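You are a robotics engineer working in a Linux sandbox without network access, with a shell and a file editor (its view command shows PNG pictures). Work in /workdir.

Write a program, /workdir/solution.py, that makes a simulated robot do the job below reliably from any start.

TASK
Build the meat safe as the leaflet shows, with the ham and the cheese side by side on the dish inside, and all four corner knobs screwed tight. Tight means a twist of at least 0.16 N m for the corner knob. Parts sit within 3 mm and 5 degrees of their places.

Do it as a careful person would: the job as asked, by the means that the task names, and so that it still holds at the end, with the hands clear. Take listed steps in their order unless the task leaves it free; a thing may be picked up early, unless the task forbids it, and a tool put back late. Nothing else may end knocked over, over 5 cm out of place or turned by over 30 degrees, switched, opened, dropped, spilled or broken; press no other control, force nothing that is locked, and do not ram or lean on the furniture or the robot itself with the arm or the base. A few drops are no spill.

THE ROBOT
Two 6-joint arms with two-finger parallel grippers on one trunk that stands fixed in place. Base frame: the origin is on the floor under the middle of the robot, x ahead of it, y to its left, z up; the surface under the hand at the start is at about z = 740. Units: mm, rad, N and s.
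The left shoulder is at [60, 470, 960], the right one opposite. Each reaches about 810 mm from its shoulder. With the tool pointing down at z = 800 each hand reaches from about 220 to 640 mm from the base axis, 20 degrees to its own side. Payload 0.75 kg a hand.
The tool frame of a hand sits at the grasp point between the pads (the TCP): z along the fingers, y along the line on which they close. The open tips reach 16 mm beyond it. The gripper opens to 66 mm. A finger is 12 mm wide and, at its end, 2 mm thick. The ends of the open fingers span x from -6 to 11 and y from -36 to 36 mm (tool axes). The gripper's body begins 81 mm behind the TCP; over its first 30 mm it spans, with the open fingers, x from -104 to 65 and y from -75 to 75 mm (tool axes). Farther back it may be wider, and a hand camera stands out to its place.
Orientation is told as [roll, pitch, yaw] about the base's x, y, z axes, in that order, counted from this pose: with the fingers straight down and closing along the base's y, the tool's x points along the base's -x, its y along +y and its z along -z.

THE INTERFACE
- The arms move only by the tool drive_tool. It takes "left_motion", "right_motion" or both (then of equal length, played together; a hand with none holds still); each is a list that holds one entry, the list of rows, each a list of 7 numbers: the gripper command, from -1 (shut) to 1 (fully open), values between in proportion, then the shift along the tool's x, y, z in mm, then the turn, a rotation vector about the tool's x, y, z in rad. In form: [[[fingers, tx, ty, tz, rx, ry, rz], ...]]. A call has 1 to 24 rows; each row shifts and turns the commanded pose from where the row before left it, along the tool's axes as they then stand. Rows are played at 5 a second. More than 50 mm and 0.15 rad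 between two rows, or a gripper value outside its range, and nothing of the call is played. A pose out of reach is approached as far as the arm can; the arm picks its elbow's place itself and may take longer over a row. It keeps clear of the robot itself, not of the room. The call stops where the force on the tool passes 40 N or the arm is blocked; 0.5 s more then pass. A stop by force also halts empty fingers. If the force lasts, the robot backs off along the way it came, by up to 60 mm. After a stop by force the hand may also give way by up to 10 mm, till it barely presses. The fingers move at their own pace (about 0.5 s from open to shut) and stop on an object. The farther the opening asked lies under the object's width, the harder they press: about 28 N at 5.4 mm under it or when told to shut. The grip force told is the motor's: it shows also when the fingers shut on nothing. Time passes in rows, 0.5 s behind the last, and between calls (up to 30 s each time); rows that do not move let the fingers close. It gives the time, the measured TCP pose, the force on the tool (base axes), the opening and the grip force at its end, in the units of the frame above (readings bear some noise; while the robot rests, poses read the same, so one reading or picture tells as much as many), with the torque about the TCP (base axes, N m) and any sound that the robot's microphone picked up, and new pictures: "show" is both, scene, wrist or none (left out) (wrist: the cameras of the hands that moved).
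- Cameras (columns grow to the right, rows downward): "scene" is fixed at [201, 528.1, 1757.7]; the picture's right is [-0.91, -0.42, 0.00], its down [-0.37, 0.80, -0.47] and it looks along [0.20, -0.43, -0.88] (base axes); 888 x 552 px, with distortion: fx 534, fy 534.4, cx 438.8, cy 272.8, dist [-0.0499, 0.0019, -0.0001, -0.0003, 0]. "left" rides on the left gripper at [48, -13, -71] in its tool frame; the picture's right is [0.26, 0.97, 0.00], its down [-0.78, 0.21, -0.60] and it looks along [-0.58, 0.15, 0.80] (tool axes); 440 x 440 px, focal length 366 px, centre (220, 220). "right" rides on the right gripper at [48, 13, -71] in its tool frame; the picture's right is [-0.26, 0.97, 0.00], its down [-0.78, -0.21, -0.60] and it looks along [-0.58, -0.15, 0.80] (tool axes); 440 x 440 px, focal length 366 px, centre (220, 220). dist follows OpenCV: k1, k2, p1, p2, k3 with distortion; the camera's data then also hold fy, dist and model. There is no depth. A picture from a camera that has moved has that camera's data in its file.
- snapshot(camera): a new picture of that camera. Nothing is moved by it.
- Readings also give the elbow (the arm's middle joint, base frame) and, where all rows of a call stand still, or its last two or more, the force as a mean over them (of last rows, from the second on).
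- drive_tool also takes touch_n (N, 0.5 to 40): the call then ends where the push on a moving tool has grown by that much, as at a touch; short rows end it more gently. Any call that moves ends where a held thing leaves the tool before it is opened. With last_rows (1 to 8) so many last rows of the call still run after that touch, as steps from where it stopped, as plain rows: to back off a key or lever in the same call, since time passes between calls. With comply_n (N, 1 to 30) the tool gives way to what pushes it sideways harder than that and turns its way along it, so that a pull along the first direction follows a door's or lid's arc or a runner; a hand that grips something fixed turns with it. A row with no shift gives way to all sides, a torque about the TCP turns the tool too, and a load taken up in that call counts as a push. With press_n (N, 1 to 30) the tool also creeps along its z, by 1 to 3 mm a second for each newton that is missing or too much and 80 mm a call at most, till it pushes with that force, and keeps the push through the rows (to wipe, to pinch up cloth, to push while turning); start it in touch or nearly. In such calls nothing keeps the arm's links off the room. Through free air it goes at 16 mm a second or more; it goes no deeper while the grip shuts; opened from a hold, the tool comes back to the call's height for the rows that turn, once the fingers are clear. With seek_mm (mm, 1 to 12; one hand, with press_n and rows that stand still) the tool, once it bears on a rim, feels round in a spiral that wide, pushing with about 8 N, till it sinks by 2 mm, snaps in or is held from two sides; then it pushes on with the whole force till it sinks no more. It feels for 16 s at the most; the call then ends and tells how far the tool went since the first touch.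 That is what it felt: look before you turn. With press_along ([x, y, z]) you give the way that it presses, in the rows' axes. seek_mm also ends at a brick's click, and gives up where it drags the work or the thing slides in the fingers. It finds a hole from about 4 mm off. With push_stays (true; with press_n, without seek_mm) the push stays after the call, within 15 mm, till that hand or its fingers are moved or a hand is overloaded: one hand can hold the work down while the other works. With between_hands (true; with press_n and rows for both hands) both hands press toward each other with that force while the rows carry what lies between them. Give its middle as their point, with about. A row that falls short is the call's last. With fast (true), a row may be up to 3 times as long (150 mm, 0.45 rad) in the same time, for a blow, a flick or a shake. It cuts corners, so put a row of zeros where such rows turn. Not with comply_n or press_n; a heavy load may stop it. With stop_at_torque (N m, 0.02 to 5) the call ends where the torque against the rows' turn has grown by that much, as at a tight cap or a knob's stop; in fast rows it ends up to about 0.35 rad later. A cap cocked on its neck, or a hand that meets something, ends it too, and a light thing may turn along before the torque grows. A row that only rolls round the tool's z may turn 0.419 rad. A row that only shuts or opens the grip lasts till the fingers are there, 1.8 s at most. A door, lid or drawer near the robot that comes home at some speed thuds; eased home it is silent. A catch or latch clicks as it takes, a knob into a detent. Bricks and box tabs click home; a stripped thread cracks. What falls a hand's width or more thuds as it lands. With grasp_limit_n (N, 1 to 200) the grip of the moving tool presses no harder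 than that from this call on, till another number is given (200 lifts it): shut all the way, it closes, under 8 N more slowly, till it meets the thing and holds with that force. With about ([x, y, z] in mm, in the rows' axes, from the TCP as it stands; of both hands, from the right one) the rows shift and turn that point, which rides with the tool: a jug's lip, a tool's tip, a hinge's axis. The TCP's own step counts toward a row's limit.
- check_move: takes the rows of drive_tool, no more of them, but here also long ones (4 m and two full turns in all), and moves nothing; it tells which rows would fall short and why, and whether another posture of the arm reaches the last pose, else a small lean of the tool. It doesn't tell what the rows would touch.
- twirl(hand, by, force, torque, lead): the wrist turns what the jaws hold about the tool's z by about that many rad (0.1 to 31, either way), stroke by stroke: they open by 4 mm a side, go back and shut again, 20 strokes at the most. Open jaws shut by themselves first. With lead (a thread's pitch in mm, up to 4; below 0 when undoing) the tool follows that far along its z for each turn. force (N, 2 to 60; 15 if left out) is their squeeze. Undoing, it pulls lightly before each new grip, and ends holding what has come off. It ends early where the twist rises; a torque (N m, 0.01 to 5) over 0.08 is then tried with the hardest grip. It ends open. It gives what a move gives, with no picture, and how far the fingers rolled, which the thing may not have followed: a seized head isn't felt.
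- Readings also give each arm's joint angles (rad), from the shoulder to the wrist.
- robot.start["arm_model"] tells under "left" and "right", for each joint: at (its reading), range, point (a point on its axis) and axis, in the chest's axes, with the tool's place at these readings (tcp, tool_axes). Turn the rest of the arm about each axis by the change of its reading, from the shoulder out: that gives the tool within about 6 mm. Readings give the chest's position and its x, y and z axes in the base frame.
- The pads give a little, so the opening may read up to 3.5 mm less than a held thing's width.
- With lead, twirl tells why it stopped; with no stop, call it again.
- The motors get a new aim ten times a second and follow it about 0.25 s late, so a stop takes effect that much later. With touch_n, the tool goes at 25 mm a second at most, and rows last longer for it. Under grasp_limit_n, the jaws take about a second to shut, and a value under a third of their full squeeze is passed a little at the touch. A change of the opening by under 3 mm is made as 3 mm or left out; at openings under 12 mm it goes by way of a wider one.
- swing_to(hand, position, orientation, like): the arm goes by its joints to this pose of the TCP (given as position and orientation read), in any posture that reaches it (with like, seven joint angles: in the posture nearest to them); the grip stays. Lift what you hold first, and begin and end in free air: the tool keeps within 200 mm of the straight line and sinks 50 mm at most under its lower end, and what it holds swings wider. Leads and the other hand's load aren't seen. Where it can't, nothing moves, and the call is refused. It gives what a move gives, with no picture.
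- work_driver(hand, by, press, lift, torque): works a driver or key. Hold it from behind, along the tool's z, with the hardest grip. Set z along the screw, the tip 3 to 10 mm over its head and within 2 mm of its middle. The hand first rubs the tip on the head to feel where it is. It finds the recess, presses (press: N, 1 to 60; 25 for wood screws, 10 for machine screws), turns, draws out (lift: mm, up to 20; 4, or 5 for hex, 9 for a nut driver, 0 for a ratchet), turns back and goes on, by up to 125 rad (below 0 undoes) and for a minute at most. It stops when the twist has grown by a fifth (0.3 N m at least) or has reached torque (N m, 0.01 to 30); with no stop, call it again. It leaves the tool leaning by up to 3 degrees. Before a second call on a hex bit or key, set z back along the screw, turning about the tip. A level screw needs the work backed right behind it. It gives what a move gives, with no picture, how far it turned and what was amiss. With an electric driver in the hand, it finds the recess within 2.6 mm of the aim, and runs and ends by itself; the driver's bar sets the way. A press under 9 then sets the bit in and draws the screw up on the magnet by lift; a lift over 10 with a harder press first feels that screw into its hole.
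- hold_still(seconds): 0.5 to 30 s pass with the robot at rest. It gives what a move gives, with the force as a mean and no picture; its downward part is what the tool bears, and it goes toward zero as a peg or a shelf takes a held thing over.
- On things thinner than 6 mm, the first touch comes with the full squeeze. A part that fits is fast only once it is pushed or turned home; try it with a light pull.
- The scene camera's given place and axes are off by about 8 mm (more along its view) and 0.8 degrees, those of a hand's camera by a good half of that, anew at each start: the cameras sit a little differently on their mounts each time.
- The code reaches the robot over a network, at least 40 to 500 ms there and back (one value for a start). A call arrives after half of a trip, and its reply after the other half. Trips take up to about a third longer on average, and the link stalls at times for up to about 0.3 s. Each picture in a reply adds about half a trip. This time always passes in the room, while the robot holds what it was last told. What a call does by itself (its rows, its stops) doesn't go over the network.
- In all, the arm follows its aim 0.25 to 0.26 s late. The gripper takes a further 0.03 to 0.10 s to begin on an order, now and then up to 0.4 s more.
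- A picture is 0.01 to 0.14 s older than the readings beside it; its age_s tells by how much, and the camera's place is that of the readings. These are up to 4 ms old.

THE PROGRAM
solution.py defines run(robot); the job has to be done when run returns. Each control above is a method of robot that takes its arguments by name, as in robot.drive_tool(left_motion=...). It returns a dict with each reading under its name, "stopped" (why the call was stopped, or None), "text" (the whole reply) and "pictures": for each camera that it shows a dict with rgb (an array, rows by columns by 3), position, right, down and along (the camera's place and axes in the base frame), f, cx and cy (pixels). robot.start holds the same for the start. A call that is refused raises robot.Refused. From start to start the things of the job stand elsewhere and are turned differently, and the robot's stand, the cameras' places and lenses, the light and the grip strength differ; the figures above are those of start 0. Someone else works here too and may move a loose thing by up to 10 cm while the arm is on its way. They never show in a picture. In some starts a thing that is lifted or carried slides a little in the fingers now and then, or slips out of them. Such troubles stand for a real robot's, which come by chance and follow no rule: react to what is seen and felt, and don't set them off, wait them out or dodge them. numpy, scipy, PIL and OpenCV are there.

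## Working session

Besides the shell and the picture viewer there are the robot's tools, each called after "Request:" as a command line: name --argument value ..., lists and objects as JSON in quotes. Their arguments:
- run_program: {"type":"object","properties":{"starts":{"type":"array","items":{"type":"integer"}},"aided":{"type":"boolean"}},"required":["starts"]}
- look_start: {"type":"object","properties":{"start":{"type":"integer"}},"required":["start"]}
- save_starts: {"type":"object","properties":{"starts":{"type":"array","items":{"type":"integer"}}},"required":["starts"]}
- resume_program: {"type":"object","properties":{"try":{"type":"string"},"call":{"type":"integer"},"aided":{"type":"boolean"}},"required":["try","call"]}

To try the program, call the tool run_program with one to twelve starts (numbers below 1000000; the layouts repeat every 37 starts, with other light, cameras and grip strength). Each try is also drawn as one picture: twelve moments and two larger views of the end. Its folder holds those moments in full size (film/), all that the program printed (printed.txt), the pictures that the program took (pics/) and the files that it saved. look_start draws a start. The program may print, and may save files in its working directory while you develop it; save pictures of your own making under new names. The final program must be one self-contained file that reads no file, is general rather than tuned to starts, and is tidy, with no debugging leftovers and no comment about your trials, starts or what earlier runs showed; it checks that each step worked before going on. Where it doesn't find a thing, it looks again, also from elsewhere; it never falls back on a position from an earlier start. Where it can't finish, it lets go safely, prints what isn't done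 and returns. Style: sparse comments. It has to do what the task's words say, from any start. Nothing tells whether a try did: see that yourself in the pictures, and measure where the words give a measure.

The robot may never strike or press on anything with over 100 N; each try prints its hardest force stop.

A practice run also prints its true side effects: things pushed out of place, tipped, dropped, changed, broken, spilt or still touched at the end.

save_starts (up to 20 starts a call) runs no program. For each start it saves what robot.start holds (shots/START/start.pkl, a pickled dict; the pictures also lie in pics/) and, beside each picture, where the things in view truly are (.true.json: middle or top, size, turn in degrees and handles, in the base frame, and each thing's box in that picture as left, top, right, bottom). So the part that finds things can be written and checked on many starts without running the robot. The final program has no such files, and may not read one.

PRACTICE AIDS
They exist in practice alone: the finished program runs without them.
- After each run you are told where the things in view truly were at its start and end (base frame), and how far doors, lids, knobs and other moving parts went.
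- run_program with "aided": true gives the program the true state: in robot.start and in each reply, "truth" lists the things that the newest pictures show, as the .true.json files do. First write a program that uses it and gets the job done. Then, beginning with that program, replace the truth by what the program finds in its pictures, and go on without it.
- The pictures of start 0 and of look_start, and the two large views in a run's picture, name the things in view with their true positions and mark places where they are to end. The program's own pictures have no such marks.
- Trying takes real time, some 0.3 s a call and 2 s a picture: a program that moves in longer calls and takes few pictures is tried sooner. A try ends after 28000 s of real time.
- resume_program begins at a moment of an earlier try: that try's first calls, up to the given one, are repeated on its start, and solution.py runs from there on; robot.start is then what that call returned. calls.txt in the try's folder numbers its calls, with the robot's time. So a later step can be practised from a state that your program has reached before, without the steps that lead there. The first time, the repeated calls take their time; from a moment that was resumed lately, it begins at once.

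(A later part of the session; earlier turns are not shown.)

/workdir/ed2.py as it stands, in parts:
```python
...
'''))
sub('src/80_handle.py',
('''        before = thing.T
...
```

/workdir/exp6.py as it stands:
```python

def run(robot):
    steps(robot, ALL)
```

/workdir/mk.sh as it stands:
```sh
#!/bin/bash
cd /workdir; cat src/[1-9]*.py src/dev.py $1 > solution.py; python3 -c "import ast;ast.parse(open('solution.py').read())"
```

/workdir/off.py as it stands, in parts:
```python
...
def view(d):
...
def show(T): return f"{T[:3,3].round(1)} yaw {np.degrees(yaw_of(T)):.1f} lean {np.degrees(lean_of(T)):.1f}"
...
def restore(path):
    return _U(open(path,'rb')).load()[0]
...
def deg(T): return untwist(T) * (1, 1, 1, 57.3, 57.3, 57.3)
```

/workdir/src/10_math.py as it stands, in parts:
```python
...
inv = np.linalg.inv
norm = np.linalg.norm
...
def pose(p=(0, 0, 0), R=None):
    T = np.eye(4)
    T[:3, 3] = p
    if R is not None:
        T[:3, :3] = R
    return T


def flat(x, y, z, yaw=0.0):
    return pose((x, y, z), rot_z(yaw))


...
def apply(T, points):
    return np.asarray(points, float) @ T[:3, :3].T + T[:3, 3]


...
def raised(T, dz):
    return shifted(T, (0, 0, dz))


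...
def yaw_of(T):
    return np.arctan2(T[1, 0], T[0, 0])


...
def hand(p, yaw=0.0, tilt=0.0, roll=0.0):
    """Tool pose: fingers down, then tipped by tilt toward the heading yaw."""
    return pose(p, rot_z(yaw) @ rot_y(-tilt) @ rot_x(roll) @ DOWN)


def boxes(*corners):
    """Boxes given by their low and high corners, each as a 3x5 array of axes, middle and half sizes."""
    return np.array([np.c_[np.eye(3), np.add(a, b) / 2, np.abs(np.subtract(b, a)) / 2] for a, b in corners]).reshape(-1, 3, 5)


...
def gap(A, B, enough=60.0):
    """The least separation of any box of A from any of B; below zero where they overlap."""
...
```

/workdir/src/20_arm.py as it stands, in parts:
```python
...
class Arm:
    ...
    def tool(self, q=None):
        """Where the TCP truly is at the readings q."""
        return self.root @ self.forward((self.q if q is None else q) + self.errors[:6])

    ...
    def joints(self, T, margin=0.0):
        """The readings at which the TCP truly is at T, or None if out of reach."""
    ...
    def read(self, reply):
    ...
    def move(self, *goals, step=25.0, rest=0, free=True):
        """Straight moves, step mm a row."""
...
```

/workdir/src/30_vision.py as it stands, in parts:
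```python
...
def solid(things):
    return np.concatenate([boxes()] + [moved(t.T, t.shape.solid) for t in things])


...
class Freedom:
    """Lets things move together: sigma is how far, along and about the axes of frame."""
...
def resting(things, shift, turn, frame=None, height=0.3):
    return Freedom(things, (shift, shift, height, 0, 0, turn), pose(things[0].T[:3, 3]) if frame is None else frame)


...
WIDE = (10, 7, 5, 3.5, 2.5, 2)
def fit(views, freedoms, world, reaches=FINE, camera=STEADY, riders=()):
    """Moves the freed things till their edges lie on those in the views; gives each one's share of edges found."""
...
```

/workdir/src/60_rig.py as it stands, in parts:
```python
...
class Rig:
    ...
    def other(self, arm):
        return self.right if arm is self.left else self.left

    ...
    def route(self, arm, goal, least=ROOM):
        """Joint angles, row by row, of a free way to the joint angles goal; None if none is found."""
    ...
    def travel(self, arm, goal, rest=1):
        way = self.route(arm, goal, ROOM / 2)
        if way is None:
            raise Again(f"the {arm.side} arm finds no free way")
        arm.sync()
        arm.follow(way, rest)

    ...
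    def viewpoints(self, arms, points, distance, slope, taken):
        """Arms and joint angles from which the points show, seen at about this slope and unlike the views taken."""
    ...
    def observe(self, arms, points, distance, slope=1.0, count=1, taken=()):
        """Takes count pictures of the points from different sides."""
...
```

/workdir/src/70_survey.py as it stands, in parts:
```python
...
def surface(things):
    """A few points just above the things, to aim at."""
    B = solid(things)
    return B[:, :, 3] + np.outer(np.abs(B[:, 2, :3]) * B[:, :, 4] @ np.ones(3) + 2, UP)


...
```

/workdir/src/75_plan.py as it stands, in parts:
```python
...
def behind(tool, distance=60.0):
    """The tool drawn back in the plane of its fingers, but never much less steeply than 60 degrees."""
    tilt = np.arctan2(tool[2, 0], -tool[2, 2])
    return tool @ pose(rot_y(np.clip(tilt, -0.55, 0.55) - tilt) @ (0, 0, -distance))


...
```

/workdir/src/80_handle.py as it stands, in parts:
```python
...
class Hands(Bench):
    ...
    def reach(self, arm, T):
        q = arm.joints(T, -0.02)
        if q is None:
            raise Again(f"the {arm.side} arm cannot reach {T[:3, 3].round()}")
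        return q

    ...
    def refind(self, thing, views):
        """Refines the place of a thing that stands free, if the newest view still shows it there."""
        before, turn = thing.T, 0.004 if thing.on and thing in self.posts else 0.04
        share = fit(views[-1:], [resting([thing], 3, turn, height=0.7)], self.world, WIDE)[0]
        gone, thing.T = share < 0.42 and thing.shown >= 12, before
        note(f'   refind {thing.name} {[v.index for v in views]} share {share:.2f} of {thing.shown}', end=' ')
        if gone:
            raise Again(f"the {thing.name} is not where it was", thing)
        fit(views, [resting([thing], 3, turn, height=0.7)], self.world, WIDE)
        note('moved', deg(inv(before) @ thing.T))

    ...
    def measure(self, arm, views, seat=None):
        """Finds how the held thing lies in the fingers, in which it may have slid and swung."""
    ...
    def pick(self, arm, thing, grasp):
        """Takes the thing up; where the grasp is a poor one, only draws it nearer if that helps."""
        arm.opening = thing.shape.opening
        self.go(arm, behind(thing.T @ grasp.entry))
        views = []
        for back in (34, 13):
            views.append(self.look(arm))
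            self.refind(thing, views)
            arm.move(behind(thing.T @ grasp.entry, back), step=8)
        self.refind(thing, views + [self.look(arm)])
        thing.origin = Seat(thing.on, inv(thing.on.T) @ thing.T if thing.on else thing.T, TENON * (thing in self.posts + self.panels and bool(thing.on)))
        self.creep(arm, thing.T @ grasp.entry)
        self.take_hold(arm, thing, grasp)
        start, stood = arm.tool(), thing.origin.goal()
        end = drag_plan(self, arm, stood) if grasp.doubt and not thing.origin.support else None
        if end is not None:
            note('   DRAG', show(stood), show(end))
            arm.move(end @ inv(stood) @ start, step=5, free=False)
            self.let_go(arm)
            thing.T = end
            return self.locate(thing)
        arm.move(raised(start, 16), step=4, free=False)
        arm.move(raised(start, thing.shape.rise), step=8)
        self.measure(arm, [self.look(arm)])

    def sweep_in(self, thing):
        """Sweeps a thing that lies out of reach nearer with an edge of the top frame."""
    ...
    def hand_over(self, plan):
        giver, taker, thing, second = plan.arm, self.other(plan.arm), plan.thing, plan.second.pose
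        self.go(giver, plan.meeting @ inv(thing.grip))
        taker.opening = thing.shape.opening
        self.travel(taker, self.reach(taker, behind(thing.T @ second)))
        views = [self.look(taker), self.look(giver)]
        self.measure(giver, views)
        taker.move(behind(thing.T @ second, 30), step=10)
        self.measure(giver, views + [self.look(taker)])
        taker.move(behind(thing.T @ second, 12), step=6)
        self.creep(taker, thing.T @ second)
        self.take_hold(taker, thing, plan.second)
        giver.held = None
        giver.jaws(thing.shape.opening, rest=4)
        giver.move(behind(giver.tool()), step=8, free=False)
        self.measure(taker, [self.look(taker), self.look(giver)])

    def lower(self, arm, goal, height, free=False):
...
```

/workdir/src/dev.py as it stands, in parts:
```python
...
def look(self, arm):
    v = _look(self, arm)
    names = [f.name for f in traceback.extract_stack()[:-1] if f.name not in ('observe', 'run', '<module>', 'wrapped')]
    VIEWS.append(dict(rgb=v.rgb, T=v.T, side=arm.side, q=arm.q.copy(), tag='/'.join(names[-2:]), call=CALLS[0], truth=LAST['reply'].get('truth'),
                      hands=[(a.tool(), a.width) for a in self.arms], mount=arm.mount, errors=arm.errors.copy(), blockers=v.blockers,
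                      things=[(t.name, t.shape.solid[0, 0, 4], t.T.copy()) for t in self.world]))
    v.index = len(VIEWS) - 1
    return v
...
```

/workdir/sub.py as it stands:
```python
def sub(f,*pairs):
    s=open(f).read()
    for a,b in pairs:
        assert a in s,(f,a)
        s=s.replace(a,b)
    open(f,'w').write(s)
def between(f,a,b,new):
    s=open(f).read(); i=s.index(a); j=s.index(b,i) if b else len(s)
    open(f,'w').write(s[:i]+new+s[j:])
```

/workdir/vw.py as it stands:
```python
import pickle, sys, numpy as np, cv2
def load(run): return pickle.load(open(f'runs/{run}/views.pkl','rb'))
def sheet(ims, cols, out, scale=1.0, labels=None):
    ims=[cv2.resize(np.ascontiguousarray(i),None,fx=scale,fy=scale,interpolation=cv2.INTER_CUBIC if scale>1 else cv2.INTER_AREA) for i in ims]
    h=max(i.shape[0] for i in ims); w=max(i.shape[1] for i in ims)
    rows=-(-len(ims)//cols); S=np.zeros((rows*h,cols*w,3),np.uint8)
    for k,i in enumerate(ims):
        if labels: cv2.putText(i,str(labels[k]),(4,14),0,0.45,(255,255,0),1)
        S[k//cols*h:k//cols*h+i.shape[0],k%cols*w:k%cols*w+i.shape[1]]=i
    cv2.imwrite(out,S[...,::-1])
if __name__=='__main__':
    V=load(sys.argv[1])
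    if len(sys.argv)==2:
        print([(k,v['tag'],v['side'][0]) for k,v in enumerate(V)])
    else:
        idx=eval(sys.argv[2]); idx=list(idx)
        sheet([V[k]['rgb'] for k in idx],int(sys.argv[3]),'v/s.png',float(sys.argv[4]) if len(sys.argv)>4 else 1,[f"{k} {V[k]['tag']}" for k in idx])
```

View /workdir/v/s.png

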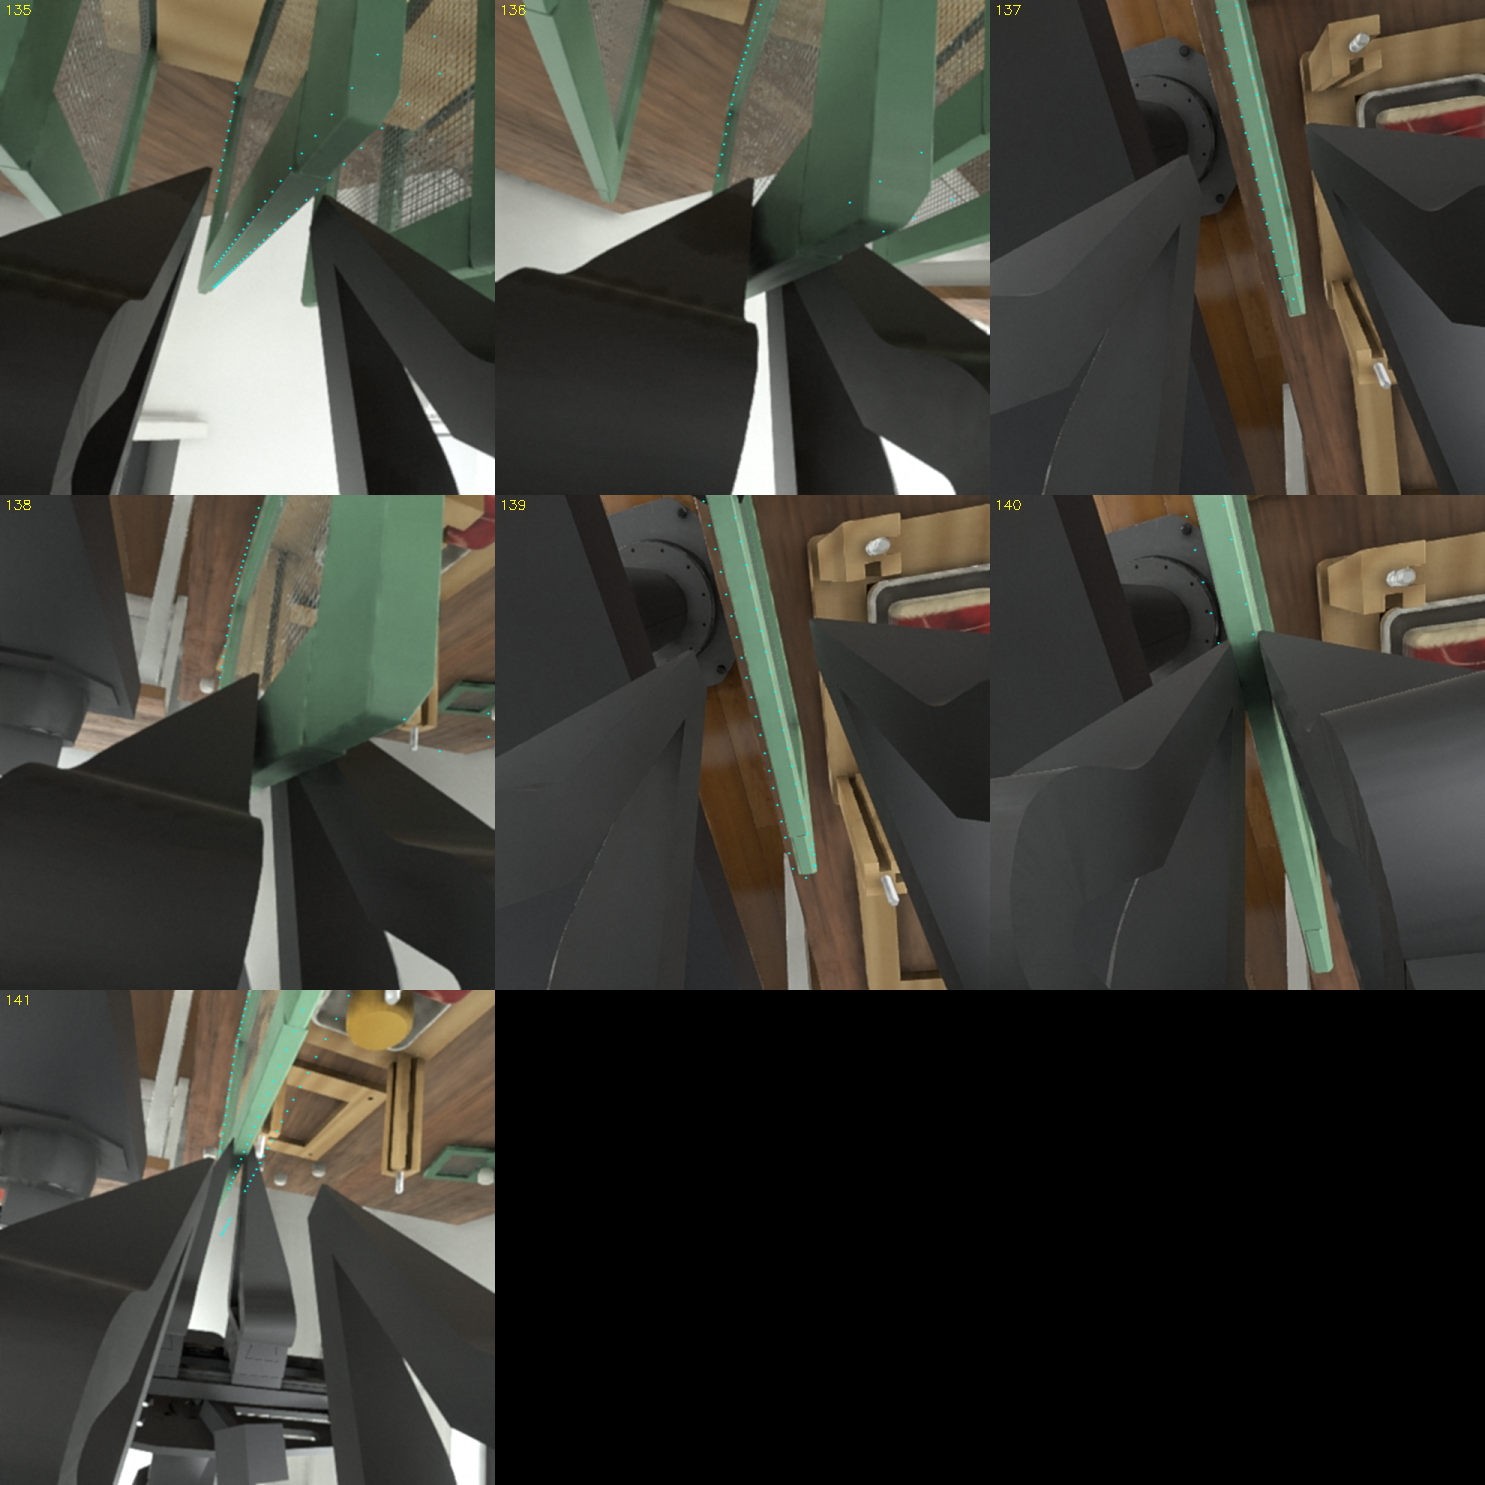

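```bash
cd /workdir; sed -n 146,182p runs/047_start210/log.txt | cut -c1-330; grep -n "try 10\|try 9 " runs/047_start*/log.txt | cut -c1-100
```

```text
   refind panel [131, 132] share 0.86 of 65 moved [ 0.12 -0.08 -0.8  -0.    0.    0.02]
   refind panel [131, 132, 133] share 0.84 of 51 moved [-0.6  -0.08 -1.06 -0.    0.   -0.  ]
   shut 4.9 miss [-1.01 -0.27  0.82  0.06 -0.15 -0.01]
   study panel [134] share 0.97 of 31 moved [-0.36  0.26  0.52 -0.84  0.27 -0.35]
   study panel [135, 136, 137] share 0.81 of 222 moved [ 1.64 -0.95 -2.58  0.36 -0.32  0.37] base 119/124 [ 0.26  0.88 -0.01] post 390/426 [ 0.82 -0.36  0.05] post 275/319 [-0.01  0.95  0.83]
   try 0 133:-2.6(3.1) 130:-2.3(2.6) 129:-1.1(0.9) 128:+0.8(1.3) 128:-0.6(2.1) 128:-1.5(2.3) 128:-1.3(1.1) 120:+4.0(3.4) 120:+4.4(3.1) [ 4.5 -4.3  2.9]
   study panel [138, 139] share 0.78 of 128 moved [-0.25  0.29  0.22 -0.23  0.92 -0.06] base 76/80 [ 0.41 -0.52 -0.15] post 200/222 [-0.56 -0.5   0.45] post 236/269 [ 0.08 -0.33 -0.03]
   try 1 133:-1.4(1.5) 130:-1.7(0.9) 129:-1.0(1.7) 128:+1.7(1.5) 128:+0.6(1.3) 128:-0.5(0.7) 120:-4.7(2.6) 116:-2.6(1.7)    study panel [140, 141] share 0.75 of 140 moved [-0.57 -0.15 -0.02  0.73  6.26 -0.29] base 77/83 [0.19 0.16 0.16] post 199/227 [ 0.2  -0.43  0.22] post 76/197 [ 0.3  -0.13  0.12]
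   entered [  2.16   2.19 -16.86 -16.89] [ 6.5 -4.1  2.7]
   study panel [142, 143] share 0.80 of 127 moved [-1.12  0.17  1.27  0.35  0.25  0.49] base 79/84 [-0.42 -0.29 -0.05] post 191/210 [-0.24  0.28  0.15] post 220/253 [-0.62 -0.33 -0.81]
   try 2 TROUBLE the left arm cannot reach [ 446.  -18. 1026.]
PLAN panel left 5.1 tilt 27 [-25.23  -0.36 116.52]   to [  0.8 -23.6   5.8] yaw -0.3 lean 0.0 call 487
   study panel [144, 145, 146] share 0.79 of 237 moved [ 0.59 -0.42  2.57 -0.15  0.44 -0.47] panel rack 204/232 [ 1.25  3.25 -0.19]
   try 0 23:+0.1(2.4) 20:+1.2(2.3) 19:+2.0(2.0) 18:+2.9(1.5) 18:+2.8(2.4) 18:+2.7(1.3) [0.8 0.1 7.8]
   study panel [147, 148] share 0.84 of 134 moved [-0.11  0.46 -0.3   0.97 -0.46  0.54] panel rack 106/137 [ 0.19 -0.5  -0.  ]
   try 1 23:+0.5(2.1) 20:-1.3(2.7) 19:-0.8(2.1) 18:-1.8(3.0) 18:-2.1(4.6) 18:-1.3(3.4) 18:-1.4(3.1) 18:-0.3(1.7) 18:-0.3(1.1) 10:+1.2(1.6) 6:+1.4(2.0) 2:+1.7(1.5) -2:+0.7(0.6) [-3.7  1.7  2.6]
   study panel [149, 150] share 0.73 of 109 moved [ 0.01  0.28 -0.65 -0.24 -0.05 -0.19] panel rack 125/138 [-0.36  0.33 -0.08]
   study panel [149, 150] share 0.70 of 105 moved [-1.79 -1.8  -0.8  -0.95  0.   -0.64] panel rack 120/139 [-0.21 -0.27  0.04]
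   sits? across 0.6 up -0.7 turn 0.3
   study panel [151, 152] share 0.52 of 141 moved [ 0.37 -0.14 -0.69 -0.09 -0.03 -0.07] panel rack 130/149 [-0.36  0.73  0.17]
   study panel [151, 152] share 0.50 of 137 moved [-0.92 -0.63 -2.88 -0.85 -0.32 -1.09] panel rack 124/154 [-0.18 -0.57 -0.01]
   sits? across 0.9 up -0.8 turn 0.2
PLAN panel left 2.1 tilt 34 [-26.   0. 118.]   to [  0. -72.   0.] yaw 180.0 lean 0.0 call 527
   refind panel [153] share 0.38 of 48 TROUBLE the panel is not where it was
   find panel rack 0 0 [392.3 291.3 740.1] yaw 22.3 lean 0.0
   find panel rack 1 0 [392.3 291.3 740.1] yaw 22.3 lean 0.0
   find panel rack 2 0.75 [393.3 289.5 739.8] yaw 22.0 lean 0.0
PLAN panel left 2.1 tilt 34 [-26.   0. 118.]   to [  0. -72.   0.] yaw 180.0 lean 0.0 call 538
   refind panel [156] share 0.84 of 64 moved [-0.63 -1.15 -0.09  0.   -0.    0.38]
   refind panel [156, 157] share 0.86 of 63 moved [-0.34 -0.07 -0.08  0.   -0.    0.01]
   refind panel [156, 157, 158] share 0.92 of 49 moved [-0.19  0.05 -0.22  0.   -0.    0.03]
   shut 4.9 miss [-0.12  0.76  0.16 -0.23  0.03 -0.14]
   study panel [159] share 1.00 of 31 moved [ 0.26  0.63 -0.33  0.56  0.5   0.02]
   study panel [160, 161, 162] share 0.73 of 209 moved [ 1.52 -1.33 -2.61 -0.5  -1.01 -0.16] base 138/147 [-0.12  0.29  0.02] post 398/436 [ 0.45  0.09 -0.31] post 302/356 [-0.14  0.48 -0.5 ]
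   try 0 133:-0.4(5.1) 130:-2.9(1.0) 129:-5.1(1.1) 128:+1.6(3.1) 128:+1.5(3.2) 128:+0.7(0.9) 120:-2.4(1.9) 116:-4.2(2.2)    study panel [163, 164] share 0.84 of 116 moved [-0.92 -0.04 -0.03  0.22  0.1   0.56] base 80/84 [0.47 0.25 0.15] post 202/235 [ 0.51 -0.85  0.63] post 158/201 [0.61 0.42 0.39]
   entered [-12.89 -12.86 -12.46 -12.48] 99:-6.5(3.7) 87:-1.6(1.0) 75:-1.5(1.6) 63:-1.3(1.6) 51:-1.2(1.9) 39:-0.6(2.1) 29:+0.3(0.9) 22:-0.6(1.6) 17:-1.3(2.1) 12:-0.0(0.2) 8:+0.7(0.7) 4:+1.3(0.9) 0:-0.1(1.5) [-0.5  1.2  0.6]
   study panel [165, 166] share 0.93 of 88 moved [-0.28  0.37 -0.18 -0.13 -0.05  0.32] base 43/44 [-0.48 -0.58 -0.22] post 142/162 [-0.49  0.72 -1.02] post 122/146 [-0.75 -0.09 -0.36]
runs/047_start202/log.txt:165:   try 9 23:+2.1(0.8) 20:+3.8(1.6) 19:+0.8(0.6) 10:+5.7(2.5) 10:+6.5(3
runs/047_start202/log.txt:168:   try 10 23:+2.8(1.6) 20:+1.0(1.0) 19:-0.2(1.0) 18:+0.0(0.4) 10:+0.5(
runs/047_start202/log.txt:293:   try 9 133:-0.3(1.0) 130:-0.8(0.8) 129:-0.8(0.5) 120:-0.5(0.9) 116:-
```

```bash
cd /workdir; sed -n 136,174p runs/047_start202/log.txt | cut -c1-250
```

```text
   sits? across 1.0 up 1.4 turn 0.1
CHECKPOINT set_cheese call 410 cpu 152
PLAN post left 1.6 tilt 40 [  0.   0. 106.]   to [-97. -72.   0.] yaw -0.0 lean 0.0 call 410
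   refind post [126] share 0.69 of 106 moved [-0.44 -1.7   1.06  0.    0.    0.07]
   refind post [126, 127] share 0.72 of 114 moved [-0.2   0.03  0.26  0.    0.   -0.  ]
   refind post [126, 127, 128] share 0.63 of 119 moved [-0.31  0.03 -0.03  0.    0.   -0.04]
   shut 25.3 miss [-1.07  0.53 -0.14 -0.1  -0.2  -0.01]
   study post [129] share 0.72 of 79 moved [ 0.06  0.31 -0.26  0.75 -0.1  -0.11]
   study post [130, 131, 132] share 0.64 of 283 moved [ 1.3   0.39 -0.69 -0.24 -0.02 -0.42] base 134/139 [ 2.15 -0.13  0.03]
   try 0 23:+1.9(3.2) 20:+1.2(1.8) 19:-0.3(1.1) 18:-1.6(1.1) 18:-1.7(1.0) 10:+5.8(2.6) 10:+6.8(3.1) [-1.4  2.4  4.9]
   study post [133, 134] share 0.69 of 169 moved [-0.37 -0.26 -0.36 -0.08  0.76 -0.2 ] base 69/75 [ 0.97  0.62 -0.04]
   try 1 23:-2.2(0.9) 20:-0.6(1.2) 19:+0.7(0.8) 10:+2.5(1.2) 10:+3.1(1.0) [-1.2  1.3  0.8]
   study post [135, 136] share 0.68 of 168 moved [ 0.14 -0.09  0.13 -0.22  0.12 -0.16] base 71/76 [0.44 0.09 0.05]
   try 2 23:+0.2(1.7) 20:+4.1(0.5) 19:+1.5(2.1) 18:+0.3(1.9) 18:+0.2(1.7) 18:+1.1(1.5) 18:+0.9(1.3) 18:+0.9(1.0) 10:+5.8(3.0) 10:+6.6(5.0) [ 2.8 -1.5  7.8]
   study post [137, 138] share 0.73 of 144 moved [-0.26  0.01 -0.43 -0.46  0.93 -0.46] base 70/72 [-0.2   0.    0.02]
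   try 3 23:-0.6(0.8) 20:+3.0(2.7) 19:-0.0(0.4) 10:+5.1(2.0) 10:+2.5(1.7) [-2.2 -0.5  0.8]
   study post [139, 140, 141] share 0.64 of 316 moved [-0.64  0.56  1.15  0.69  0.72  0.76] base 128/132 [-1.28 -0.74  0.09]
   try 4 23:-2.0(0.8) 20:+1.4(1.5) 19:+0.8(2.0) 18:+2.2(2.3) 18:+0.6(1.1) 18:+0.6(0.8) 10:+4.9(1.5) 10:+5.9(2.1) [-1.1  1.4  4. ]
   study post [142, 143] share 0.67 of 187 moved [-0.37 -0.26  0.06  0.1   0.99 -0.09] base 66/69 [-0.05  0.5   0.05]
   try 5 23:+0.5(1.7) 20:+2.0(0.3) 19:+1.1(2.6) 18:-0.2(1.0) 18:+0.4(1.0) 10:+6.1(3.1) 10:+7.0(3.3) [-4.   2.4  7. ]
   study post [144, 145] share 0.66 of 188 moved [-0.43 -0.06  1.09  0.33 -0.19  0.21] base 58/59 [ 0.23 -0.24  0.03]
   try 6 23:-1.5(0.8) 20:+2.2(0.6) 19:+1.4(2.4) 18:+0.6(0.6) 10:+5.3(1.9) 10:+6.3(2.3) [-2.6  0.9  6.7]
   study post [146, 147] share 0.69 of 179 moved [-0.2   0.09 -0.68 -0.48  1.96 -0.59] base 60/62 [-0.27  0.24 -0.  ]
   try 7 23:+0.7(1.2) 20:+0.4(0.9) 19:-0.0(2.5) 18:-0.3(0.7) 10:+5.8(3.1) 10:+6.8(4.8) [-0.6  0.4  7.3]
   study post [148, 149, 150] share 0.61 of 404 moved [ 0.51  0.03 -0.51 -0.32  0.31 -0.08] base 126/128 [-0.34 -0.4  -0.06]
   study post [148, 149, 150] share 0.61 of 394 moved [-0.03  0.03 -0.02 -0.04  0.01 -0.04] base 126/128 [-0.   -0.06 -0.  ]
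   try 8 23:+0.2(1.5) 20:-1.5(0.9) 19:+0.3(0.5) 10:+5.8(2.8) 10:+6.5(4.5) [ 1.4 -2.1  7.2]
   study post [151, 152] share 0.61 of 241 moved [-0.3  -0.1   0.16 -0.46  1.4  -0.78] base 62/64 [-0.   -0.08 -0.18]
   study post [151, 152] share 0.62 of 238 moved [-0.03  0.01  0.03 -0.13  0.02 -0.12] base 62/64 [-0.   -0.06 -0.02]
   try 9 23:+2.1(0.8) 20:+3.8(1.6) 19:+0.8(0.6) 10:+5.7(2.5) 10:+6.5(3.2) [-0.9  2.2  6.4]
   study post [153, 154] share 0.60 of 236 moved [-1.03  0.03  0.4   0.49  1.24  0.43] base 62/63 [-0.08 -0.01 -0.02]
   study post [153, 154] share 0.55 of 241 moved [-0.06 -0.11  0.18  0.28 -0.05  0.19] base 61/62 [ 0.06 -0.2   0.01]
   try 10 23:+2.8(1.6) 20:+1.0(1.0) 19:-0.2(1.0) 18:+0.0(0.4) 10:+0.5(0.5) 6:+1.2(0.5) 2:+1.7(0.6) -2:+2.0(1.0) [-0.4 -0.1  3.9]
   study post [155, 156] share 0.71 of 220 moved [ 0.33 -0.    0.16  0.02 -0.04  0.31] base 37/41 [-0.01  0.98 -0.  ]
   study post [155, 156] share 0.71 of 220 moved [ 1.38 -0.2  -0.28 -0.09 -0.21  0.34] base 37/42 [0.16 0.06 0.01]
   sits? across 1.0 up 0.2 turn 0.3
   study post [157, 158] share 0.71 of 263 moved [ 0.19 -1.03  0.12  0.04 -0.13  0.53] base 39/42 [-0.23  0.3   0.04]
   study post [157, 158] share 0.69 of 264 moved [ 0.3  -1.07 -0.18 -0.47 -0.49  0.41] base 39/42 [-0.11 -0.54 -0.04]
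   sits? across 0.9 up 0.1 turn 0.5
```

```bash
cd /workdir; sed -n 258,297p runs/047_start202/log.txt | cut -c1-300
```

```text
   study panel [229, 230, 231] share 0.80 of 209 moved [ 1.71  0.31  1.37  0.39 -1.02 -0.67] base 89/101 [-0.39  0.05 -0.03] post 294/359 [-0.53 -0.1  -0.35] post 327/389 [-0.41 -0.54  0.23]
   try 0 133:+3.1(4.2) 130:-3.0(3.0) 129:-1.6(1.5) 128:+1.1(1.4) 128:+0.4(0.5) 120:+1.2(0.6) 116:+2.7(1.2)    study panel [232, 233] share 0.87 of 127 moved [-0.3  -0.22 -0.24 -0.58  0.09  0.02] base 71/77 [-0.24 -0.74 -0.04] post 218/267 [-0.3  -0.74 -0.25] post 127/149 [ 0.36 -0.57  0.22]
   entered [-5.34 -5.27 -5.35 -5.42] 107:-3.3(1.1) 95:+0.4(1.2) 83:+4.3(0.5) 71:-1.2(1.1) 59:-0.6(1.3) 47:-0.9(1.3) 35:-1.5(1.2) 26:-0.9(1.0) 20:-0.8(1.1) 15:-1.5(1.2) 11:+2.1(1.4) 7:+1.4(1.3) 3:-0.6(0.8) -1:+1.1(0.7) [0.  0.7 1.9]
   study panel [234, 235] share 0.78 of 73 moved [ 0.91 -0.54 -0.1  -0.03  0.09  0.65] base 50/63 [ 0.35 -0.35 -0.1 ] post 136/183 [ 0.98  0.06 -0.97] post 92/97 [0.51 0.71 0.5 ]
   study panel [234, 235] share 0.78 of 55 moved [ 0.56  0.15  0.21  0.05 -0.29  0.3 ] base 50/63 [0.17 0.37 0.02] post 135/183 [ 0.3   0.48 -0.03] post 92/97 [-0.13  0.28  0.33]
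   sits? across 1.1 up 0.0 turn 0.5
   study panel [236, 237] share 0.91 of 111 moved [ 0.04  0.35 -0.11  0.06  0.06 -0.12] base 58/71 [ 0.08 -0.43 -0.02] post 145/203 [ 0.18 -0.43 -0.  ] post 139/153 [0.36 0.14 0.13]
   study panel [236, 237] share 0.94 of 132 moved [ 2.15 -0.13 -0.17  0.1   0.37 -0.67] base 58/72 [-0.15 -0.16 -0.01] post 141/183 [-0.13 -0.14 -0.01] post 139/153 [ 0.15 -0.09  0.03]
   sits? across 0.8 up -0.0 turn 0.1
CHECKPOINT set_panel_2 call 879 cpu 304
PLAN panel left 0.0 tilt 0 [  0.   0. 118.]   to [97.  0.  0.] yaw 90.0 lean 0.0 call 879
   refind panel [238] share 0.85 of 40 moved [-2.71  0.12  0.15  0.   -0.    0.16]
   refind panel [238, 239] share 0.80 of 41 moved [-1.06 -0.02  0.79  0.    0.   -0.04]
   refind panel [238, 239, 240] share 0.58 of 43 moved [-1.51 -0.12  0.41  0.    0.   -0.04]
   shut 4.8 miss [ 1.24 -0.06  2.58  0.05  0.08  0.33]
   study panel [241] share 0.83 of 10 moved [ 3.91  0.41  4.39  0.16 -0.98  0.21]
   study panel [242, 243, 244] share 0.78 of 165 moved [-9.68 -1.39 -1.13  0.66  1.41  0.55] base 68/81 [ 0.67  1.78 -0.03] post 261/334 [-0.89 -2.01 -0.03] post 302/356 [ 1.1  -0.94 -0.76]
   try 0 133:-1.1(1.5) 130:-0.7(0.3) 129:-0.1(0.3) 120:+3.3(0.9) 120:+4.5(2.8) [ 1.3 -2.2 10.5]
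   study panel [245, 246] share 0.86 of 95 moved [-0.76 -1.48  0.1   2.55 -0.46  0.86] base 66/74 [ 0.36 -0.21  0.23] post 179/243 [-0.13 -0.26  0.2 ] post 114/132 [-0.05 -0.76  0.14]
   try 1 133:+0.9(1.0) 130:-0.1(1.5) 129:-1.8(0.7) 120:+3.0(1.3) 120:+4.0(2.2) [ 0.9 -1.   8.3]
   study panel [247, 248] share 0.87 of 95 moved [-0.04 -0.17 -0.34  0.2  -0.15 -0.34] base 56/64 [-0.18  0.21 -0.01] post 175/250 [ 0.12 -0.16  0.37] post 116/133 [-0.04  0.13 -0.29]
   try 2 133:-1.5(1.4) 130:-1.5(0.7) 129:-0.6(2.2) 128:-0.1(0.8) 120:+3.2(0.2) 120:+4.4(1.8) [ 1.4 -0.9  9.9]
   study panel [249, 250] share 0.85 of 95 moved [-0.13 -0.33  0.23 -0.41 -0.61  1.1 ] base 59/65 [ 0.04 -0.27  0.08] post 172/248 [0.04 0.21 0.32] post 114/134 [-0.3  -0.22  0.04]
   try 3 133:-1.1(2.0) 130:-0.8(2.0) 129:-0.4(1.6) 128:-2.8(2.0) 128:-2.3(1.0) 120:+3.0(0.9) 120:+3.8(1.9) [ 0.8 -0.8  7. ]
   study panel [251, 252, 253] share 0.86 of 135 moved [ 1.46  0.18 -0.83 -2.35 -0.22 -2.53] base 82/93 [ 0.45  0.16 -0.08] post 175/236 [-0.58  0.13 -0.27] post 321/374 [ 0.15 -0.31  0.52]
   try 4 133:+0.3(1.2) 130:+0.2(0.9) 129:+0.4(0.2) 120:+3.9(0.9) 120:+5.0(3.1) [-0.5 -0.2  9.3]
   study panel [254, 255] share 0.86 of 94 moved [ 0.46 -0.53  0.14  0.08 -0.49 -0.19] base 38/40 [-0.51  0.22 -0.12] post 90/127 [ 0.41  0.24 -0.2 ] post 142/179 [ 0.26  0.54 -0.13]
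   try 5 133:-1.7(0.8) 130:+0.1(0.6) 129:+1.3(0.6) 120:+3.6(2.5) 120:+4.7(2.1) [-0.5 -0.1  4.6]
   study panel [256, 257] share 0.87 of 90 moved [-0.23 -0.32  0.05  0.14 -0.47  0.47] base 34/37 [-0.   -0.12  0.05] post 85/132 [0.08 0.17 0.41] post 139/178 [ 0.11 -0.08  0.23]
   try 6 133:+1.0(0.7) 130:+0.3(0.9) 129:-0.2(2.1) 128:-0.2(1.0) 128:-1.3(0.7) 120:+3.6(1.6) 120:+4.6(2.6) [ 0.3 -1.3  9.8]
   study panel [258, 259] share 0.89 of 87 moved [-0.03 -0.09 -0.15 -0.47 -0.46  0.16] base 34/36 [-0.08 -0.24  0.03] post 89/126 [0.12 0.19 0.15] post 135/175 [-0.1  -0.04  0.06]
   try 7 133:+1.4(1.4) 130:+2.8(2.9) 129:+3.7(2.1) 128:+3.1(2.7) [-0.7  0.6  7.2]
   study panel [260, 261, 262] share 0.90 of 168 moved [-0.05  0.65  7.   -1.72 -0.74  0.26] base 69/85 [-0.04  0.53 -0.16] post 133/176 [-0.07 -0.33 -0.56] post 341/386 [-0.14  0.59  0.03]
   try 8 133:-1.7(1.2) 130:-3.0(1.1) 129:-0.6(2.1) 128:+1.0(0.4) 120:+4.0(3.0) 120:+3.7(4.0) [1.3 0.2 5.3]
   study panel [263, 264] share 0.87 of 82 moved [ 0.37  0.52  2.8   1.11 -5.25 -0.46] base 45/56 [0.06 0.03 0.08] post 73/108 [-0.   -0.3   0.19] post 174/193 [-0.01  0.01  0.14]
   try 9 133:-0.3(1.0) 130:-0.8(0.8) 129:-0.8(0.5) 120:-0.5(0.9) 116:-0.9(0.3)    study panel [265, 266] share 0.78 of 93 moved [-0.12  0.38  0.24 -0.42 -0.09 -0.07] base 60/68 [-0.1  -0.06  0.09] post 61/76 [ 0.44 -0.33  0.39] post 153/180 [-0.09  0.29 -0.3 ]
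   entered [-9.03 -8.97 -9.26 -9.31] 103:+0.1(1.0) 91:+0.6(0.9) 79:-1.1(0.3) 67:+0.8(0.7) 55:+1.1(0.4) 43:+0.2(1.2) 32:-0.4(0.4) 24:+0.3(0.8) 18:-1.2(0.9) 14:-0.5(0.7) 10:-0.0(1.2) 6:-0.4(1.2) 2:-0.6(1.1) -2:+0.4(1.2) [ 0.5 -0.9  5.6]
   study panel [267, 268] share 0.78 of 50 moved [-0.34 -0.62  0.04 -0.31  0.02  0.73] base 30/38 [-0.27  0.43 -0.09] post 54/80 [ 0.03 -0.   -0.15] post 52/83 [ 0.46  0.08 -0.64]
   study panel [267, 268] share 0.71 of 34 moved [ 0.36 -0.31 -0.72  0.03 -0.33 -0.06] base 33/38 [ 0.16  0.23 -0.02] post 54/80 [-0.24 -0.   -0.13] post 53/68 [ 0.32 -0.27  0.17]
   sits? across 0.7 up 0.1 turn 0.7
```

```bash
cd /workdir; cat > g7.py <<'EOF'
from off import *
import os,re,time
def refind(self,thing,views,mode):
    if mode==0:
        turn=0.004 if thing in self.posts else 0.04
        fit(views,[resting([thing],3,turn,height=.7)],self.world,WIDE)
    else:
        group=self.group(thing.on)
        fit(views,[resting(group,2.5,0.012,pose(thing.T[:3,3]),0.7),Freedom([thing],(0.5,0.5,0,0,0,0.003))],self.world,WIDE)
    return thing.found/max(thing.shown,12)
res={}
for r in sorted(os.listdir('runs')):
    if r[:3] not in ('047',) : continue
    log=open(f'runs/{r}/log.txt').read()
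    j=restore(f'runs/{r}/ck_survey.pkl'); D=load(r); home={t:t.T.copy() for t in j.world}; ons={t:t.on for t in j.world}
    for name,things in (('panel',j.panels),('post',j.posts)):
        trip=[eval(m) for m in re.findall(r'refind %s (\[\d+, \d+, \d+\])'%name,log)]
        for idx in trip:
            d=D[idx[0]]; tool=D[idx[2]]['hands'][0 if d['side']=='left' else 1][0]
            line=[]
            for mode in (0,1):
                for t,(n,_,T) in zip(j.world,d['things']):
                    t.T=T; t.on=ons[t] if norm((T-home[t])[:3,3])<12 else None
                p=min(things,key=lambda p:gap(solid([p]),boxes((tool[:3,3]-1,tool[:3,3]+1)),500))
                if not p.on: break
                sh=[refind(j,p,[view(D[k]) for k in idx[:n]],mode) for n in (1,2,3)]
                e=deg(inv(home[p])@p.T)[[0,1,2,5]]; res.setdefault((name,mode),[]).append(np.r_[e,min(sh)]); line.append(np.r_[e,min(sh)])
            if name=='panel' and line and (abs(line[0][0])>3 or abs(line[1][0])>3): print(r,idx,*line,flush=True)
for k,v in res.items(): v=np.array(v); print(k,len(v),'mean',v.mean(0),'sd',v.std(0),'max',np.abs(v).max(0),'minshare',np.sort(v[:,4])[:4])
EOF
time python3 g7.py
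```

```text
047_start200 [157, 158, 159] [ 6.21  1.09 -2.38 -0.07  0.77] [ 0.99  0.53 -0.25  0.27  0.62]
047_start201 [146, 147, 148] [ 0.    0.44 -0.78 -0.17  0.85] [-4.59  0.85 -2.75 -0.14  0.99]
047_start201 [159, 160, 161] [ 1.1   0.72 -1.46  0.01  0.82] [ 5.99  0.85 -1.84  0.1   0.78]
047_start202 [192, 193, 194] [-0.48  1.11 -1.6  -0.03  0.88] [ 4.97  1.26 -2.87 -0.04  0.89]
047_start202 [220, 221, 222] [ 1.84  0.59  0.43 -0.04  0.79] [ 4.16  0.68 -0.48 -0.16  0.76]
047_start202 [238, 239, 240] [-5.28 -0.03  1.35  0.08  0.77] [ 4.32  0.58 -4.01  0.08  0.65]
047_start202 [271, 272, 273] [-6.65  0.33  2.46  0.17  0.86] [ 2.56  0.69 -1.15  0.18  0.69]
047_start203 [133, 134, 135] [-9.1   1.31 -1.69 -0.29  0.86] [ 7.18  0.83 -0.52 -0.14  0.69]
047_start204 [173, 174, 175] [-0.16  0.62 -1.37 -0.01  0.92] [ 4.87  0.67 -1.75  0.01  0.88]
047_start205 [186, 187, 188] [-2.13  0.59 -0.04  0.11  0.82] [ 3.16  0.61 -0.11  0.12  0.77]
047_start206 [155, 156, 157] [-3.2   0.03 -0.44  0.25  0.64] [-3.12 -0.31 -0.59  0.25  0.67]
047_start208 [137, 138, 139] [-1.52  0.32  0.37  0.45  0.87] [ 4.19  0.75 -1.38  0.45  0.78]
047_start208 [168, 169, 170] [-1.03  0.16 -1.12  0.46  0.77] [ 4.25  0.58 -4.17  0.41  0.8 ]
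047_start209 [123, 124, 125] [ 5.83  0.6  -2.17  0.15  0.77] [ 7.06  0.38 -1.37  0.16  0.76]
047_start209 [143, 144, 145] [ 3.66  0.41 -1.25  0.13  0.71] [ 3.97  0.11  0.02 -0.14  0.65]
047_start209 [163, 164, 165] [-2.95 -0.28  0.03  0.11  0.58] [ 5.17  0.06 -2.57  0.12  0.64]
047_start209 [193, 194, 195] [-2.89 -0.41 -0.27  0.13  0.78] [ 3.53 -0.5   0.38  0.12  0.75]
047_start210 [200, 201, 202] [-0.14  1.12 -0.36  0.12  0.93] [ 3.95  1.12 -0.31  0.12  0.93]
('panel', 0) 46 mean [-0.66  0.6  -0.95  0.04  0.83] sd [2.59 0.84 1.09 0.21 0.07] max [9.1  3.2  3.37 0.52 0.95] minshare [0.58 0.64 0.71 0.73]
('panel', 1) 46 mean [ 1.96  0.62 -0.96  0.07  0.77] sd [2.42 0.82 1.18 0.21 0.1 ] max [7.18 3.09 4.17 0.53 0.99] minshare [0.47 0.58 0.6  0.62]
('post', 0) 48 mean [-0.42 -0.18  1.2   0.04  0.77] sd [0.74 0.92 0.62 0.31 0.07] max [2.1  2.55 2.54 0.7  0.9 ] minshare [0.5  0.66 0.66 0.67]
('post', 1) 48 mean [-0.4  -0.25  1.34 -0.02  0.77] sd [0.71 0.89 0.48 0.35 0.07] max [1.98 2.56 2.5  0.8  0.9 ] minshare [0.5  0.65 0.66 0.67]
real	1m22.720s
user	1m20.715s
sys	0m1.661s
```

```bash
cd /workdir; cat > ed3.py <<'EOF'
from sub import *
sub('src/80_handle.py',
('''        before, turn = thing.T, 0.004 if thing.on and thing in self.posts else 0.04
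        share = fit(views[-1:], [resting([thing], 3, turn, height=0.7)], self.world, WIDE)[0]''',
'''        before, sigma = thing.T, (3, 3, 0.7, 0, 0, 0.004 if thing.on and thing in self.posts else 0.04)
        if thing in self.panels:  # Seen edge-on, a panel shows only where its plane lies.
            sigma = (0.6, 3, 0.3, 0, 0, 0.02)
        free = lambda: [Freedom([thing], sigma, flat(*before[:3, 3], yaw_of(before)))]
        share = fit(views[-1:], free(), self.world, WIDE)[0]'''),
('''        fit(views, [resting([thing], 3, turn, height=0.7)], self.world, WIDE)''','''        fit(views, free(), self.world, WIDE)'''),
('''        arm.move(raised(start, thing.shape.rise), step=8)
        self.measure(arm, [self.look(arm)])
''','''        arm.move(raised(start, thing.shape.rise), step=8)
        if thing not in self.panels:
            self.measure(arm, [self.look(arm)])
'''),
('''        taker.opening = thing.shape.opening
        self.travel(taker, self.reach(taker, behind(thing.T @ second)))
        views = [self.look(taker), self.look(giver)]
        self.measure(giver, views)
        taker.move(behind(thing.T @ second, 30), step=10)
        self.measure(giver, views + [self.look(taker)])
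        taker.move(behind(thing.T @ second, 12), step=6)
''','''        views = self.observe([taker], np.vstack([apply(thing.T, thing.shape.tips), *[surface([thing])] * 4]), 300, 0.5, 2)
        self.measure(giver, views)
        taker.opening = thing.shape.opening
        self.travel(taker, self.reach(taker, behind(thing.T @ second)))
        self.measure(giver, views + [self.look(taker)])
        taker.move(behind(thing.T @ second, 30), step=10)
        taker.move(behind(thing.T @ second, 12), step=6)
'''),
('''        self.measure(taker, [self.look(taker), self.look(giver)])
''',''))
EOF
python3 ed3.py; grep -c handover runs/047_start*/log.txt; cat > g8.py <<'EOF'
from off import *
import re
for r in ('047_start203','047_start201','047_start208','047_start209','047_start205'):
    D=load(r); 
    ks=[k for k,d in enumerate(D) if d['tag'].endswith('hand_over')][::5]
    for k in ks:
        j=restore(f'runs/{r}/ck_set_post_0.pkl'); d=D[k]
        for t,(n,_,T) in zip(j.world,d['things']): t.T=T
        p=max(j.panels,key=lambda p:p.T[2,3]); taker=j.left if d['side']=='left' else j.right; giver=j.other(taker)
        giver.q=D[k+1]['q']; giver.width=5; giver.held=p; p.grip=inv(giver.tool())@p.T
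        side=np.sign(taker.shoulder[1]); taker.q=taker.joints(hand((290, 430 * side, 1090), -0.2 * side))
        pts=np.vstack([apply(p.T,p.shape.tips),*[surface([p])]*4]); taken=[]; s=''
        for n in range(2):
            arm,q=j.viewpoints([taker],pts,300,0.5,taken)[0]
            v=type('V',(),dict(T=arm.tool(q)@arm.mount)); taken.append(v); e=apply(inv(p.T),v.T[:3,3])-(0,0,62)
            s+=f' eye {e.round()} route {len(j.route(arm,q) or [])}'; arm.q=q
        print(r,k,show(p.T),s)
EOF
python3 g8.py
```

```text
runs/047_start200/log.txt:1
runs/047_start201/log.txt:1
runs/047_start202/log.txt:1
runs/047_start203/log.txt:2
runs/047_start204/log.txt:1
runs/047_start205/log.txt:1
runs/047_start206/log.txt:1
runs/047_start207/log.txt:0
runs/047_start208/log.txt:1
runs/047_start209/log.txt:2
runs/047_start210/log.txt:1
runs/047_start211/log.txt:0
047_start203 137 [282.9   0.8 879.2] yaw -90.1 lean 0.5  eye [ 226. -100.  171.] route 13 eye [220. 146. 143.] route 21
047_start201 163 [275.    1.2 874.8] yaw -90.6 lean 0.7  eye [ 227. -101.  170.] route 13 eye [217. 146. 147.] route 21
047_start208 154 [397.8 -73.3 880.4] yaw 90.1 lean 0.3  eye [-221.  148.  140.] route 13 eye [-222. -147.  140.] route 33
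047_start209 127 [400.9   2.4 882. ] yaw -89.5 lean 0.5  eye [ 218. -148.  145.] route 14 eye [219. 146. 144.] route 36
047_start209 147 [398.3   1.3 878.7] yaw -90.4 lean 0.2  eye [ 222. -145.  142.] route 15 eye [219. 148. 142.] route 34
047_start205 159 [402.3   1.2 882.9] yaw -90.0 lean 0.1  eye [ 219. -147.  144.] route 14 eye [259.  51. 144.] route 21
```

```bash
cd /workdir; for r in runs/047_start*; do echo $r $(grep "   twist" $r/log.txt | awk '{print $2"/"$4}'); done; grep -h -B3 "   twist" runs/047_start200/log.txt | cut -c1-220 | head -20
```

```text
runs/047_start200 0.19/0.03 0.205/0.14 0.225/-0.21 0.16/0.05 0.215/0.02
runs/047_start201 0.225/0.03 0.265/1.11 0.27/0.11 0.18/0.14 0.31/0.04
runs/047_start202 0.27/0.16 0.245/0.16 0.245/-0.07 0.215/0.28
runs/047_start203
runs/047_start204 0.28/0.26 0.28/0.07 0.235/0.71 0.19/0.09
runs/047_start205 0.23/-0.02 0.25/0.07 0.205/-0.1 0.255/-0.0
runs/047_start206 0.26/0.07 0.26/0.79 0.32/-0.25 0.18/-0.12 0.28/-0.25
runs/047_start207 0.265/-0.04 0.26/0.12 0.315/0.03 0.27/-0.18
runs/047_start208 0.165/-0.03 0.24/-0.14 0.18/0.33 0.29/0.24 0.265/-0.11 0.23/-0.06
runs/047_start209 0.255/0.01 0.23/0.25 0.255/-0.03 0.25/0.61
runs/047_start210 0.255/0.02 0.245/0.09 0.265/0.2 0.295/0.12
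runs/047_start211 0.22/0.0 0.285/0.11 0.255/0.32 0.24/-0.04
   stroke [0.09] miss [-0.43  0.19 -0.09] drift [-1.08  0.04 -0.67] grip 24.3
   stroke [0.08 0.05 0.07 0.1  0.06 0.08 0.09 0.1  0.09 0.09 0.1  0.08 0.09 0.07 0.13 0.16 0.18 0.26 0.28 0.23 0.25] miss [-0.51  0.83 -0.07] drift [1.52 0.51 0.56] grip 25.0
   study knob [260, 261] share 0.81 of 91 moved [ 0.11  0.04  0.02 -0.01  0.01 -0.  ] base 0/0 [ 0.38 -0.33 -0.01] post 17/24 [ 0.06 -0.58 -0.4 ]
   twist 0.19 gap 0.03
--
   stroke [0.03 0.06 0.04 0.08 0.07 0.1  0.15 0.22 0.22 0.26] miss [ 0.09  0.98 -0.61] drift [-0.12 -1.22 -0.52] grip 24.8
   stroke [0.27 0.27 0.18] miss [-0.65  0.35  0.4 ] drift [ 0.5  -0.26 -0.43] grip 25.3
   study knob [290, 291] share 0.83 of 96 moved [-0.12  0.71  0.17 -0.02  0.   -0.  ] base 9/11 [-0.09  0.52 -0.2 ] post 29/38 [-0.78  0.94  0.24]
   twist 0.205 gap 0.14
--
   stroke [0.05] miss [-0.42  0.88  0.61] drift [-0.19 -0.32 -0.59] grip 25.5
   stroke [0.05 0.09 0.07 0.08 0.03 0.07 0.06 0.07 0.08 0.09 0.08 0.09 0.08 0.07 0.12 0.25 0.31 0.28 0.24 0.09 0.24 0.27] miss [-0.24  0.77  0.42] drift [ 3.53 -1.84 -1.02] grip 25.2
   study knob [311, 312] share 0.88 of 96 moved [ 1.03  1.55 -0.16 -0.01  0.03 -0.  ] base 41/72 [-0.53  0.23  0.19] post 46/55 [ 0.4  -0.6  -0.49]
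   twist 0.225 gap -0.21
--
   stroke [0.07] miss [ 0.12 -0.17 -1.02] drift [ 0.15 -0.17 -1.54] grip 24.8
   stroke [0.   0.05 0.09 0.05 0.07 0.07 0.05 0.1  0.09 0.17 0.11 0.15 0.17 0.18 0.17 0.23 0.23] miss [0.66 0.73 1.25] drift [-1.51  1.72 -1.25] grip 24.9
   study knob [332, 333] share 0.78 of 96 moved [ 2.05 -0.32  0.1  -0.01 -0.01 -0.  ] base 35/70 [-0.64 -0.22  0.02] post 53/86 [ 0.55 -0.37 -1.54]
   twist 0.16 gap 0.05
SWEEP right 0.0 5.6 call 1397
```

```bash
cd /workdir; ./mk.sh exp6.py
```

```text
(no output)
```

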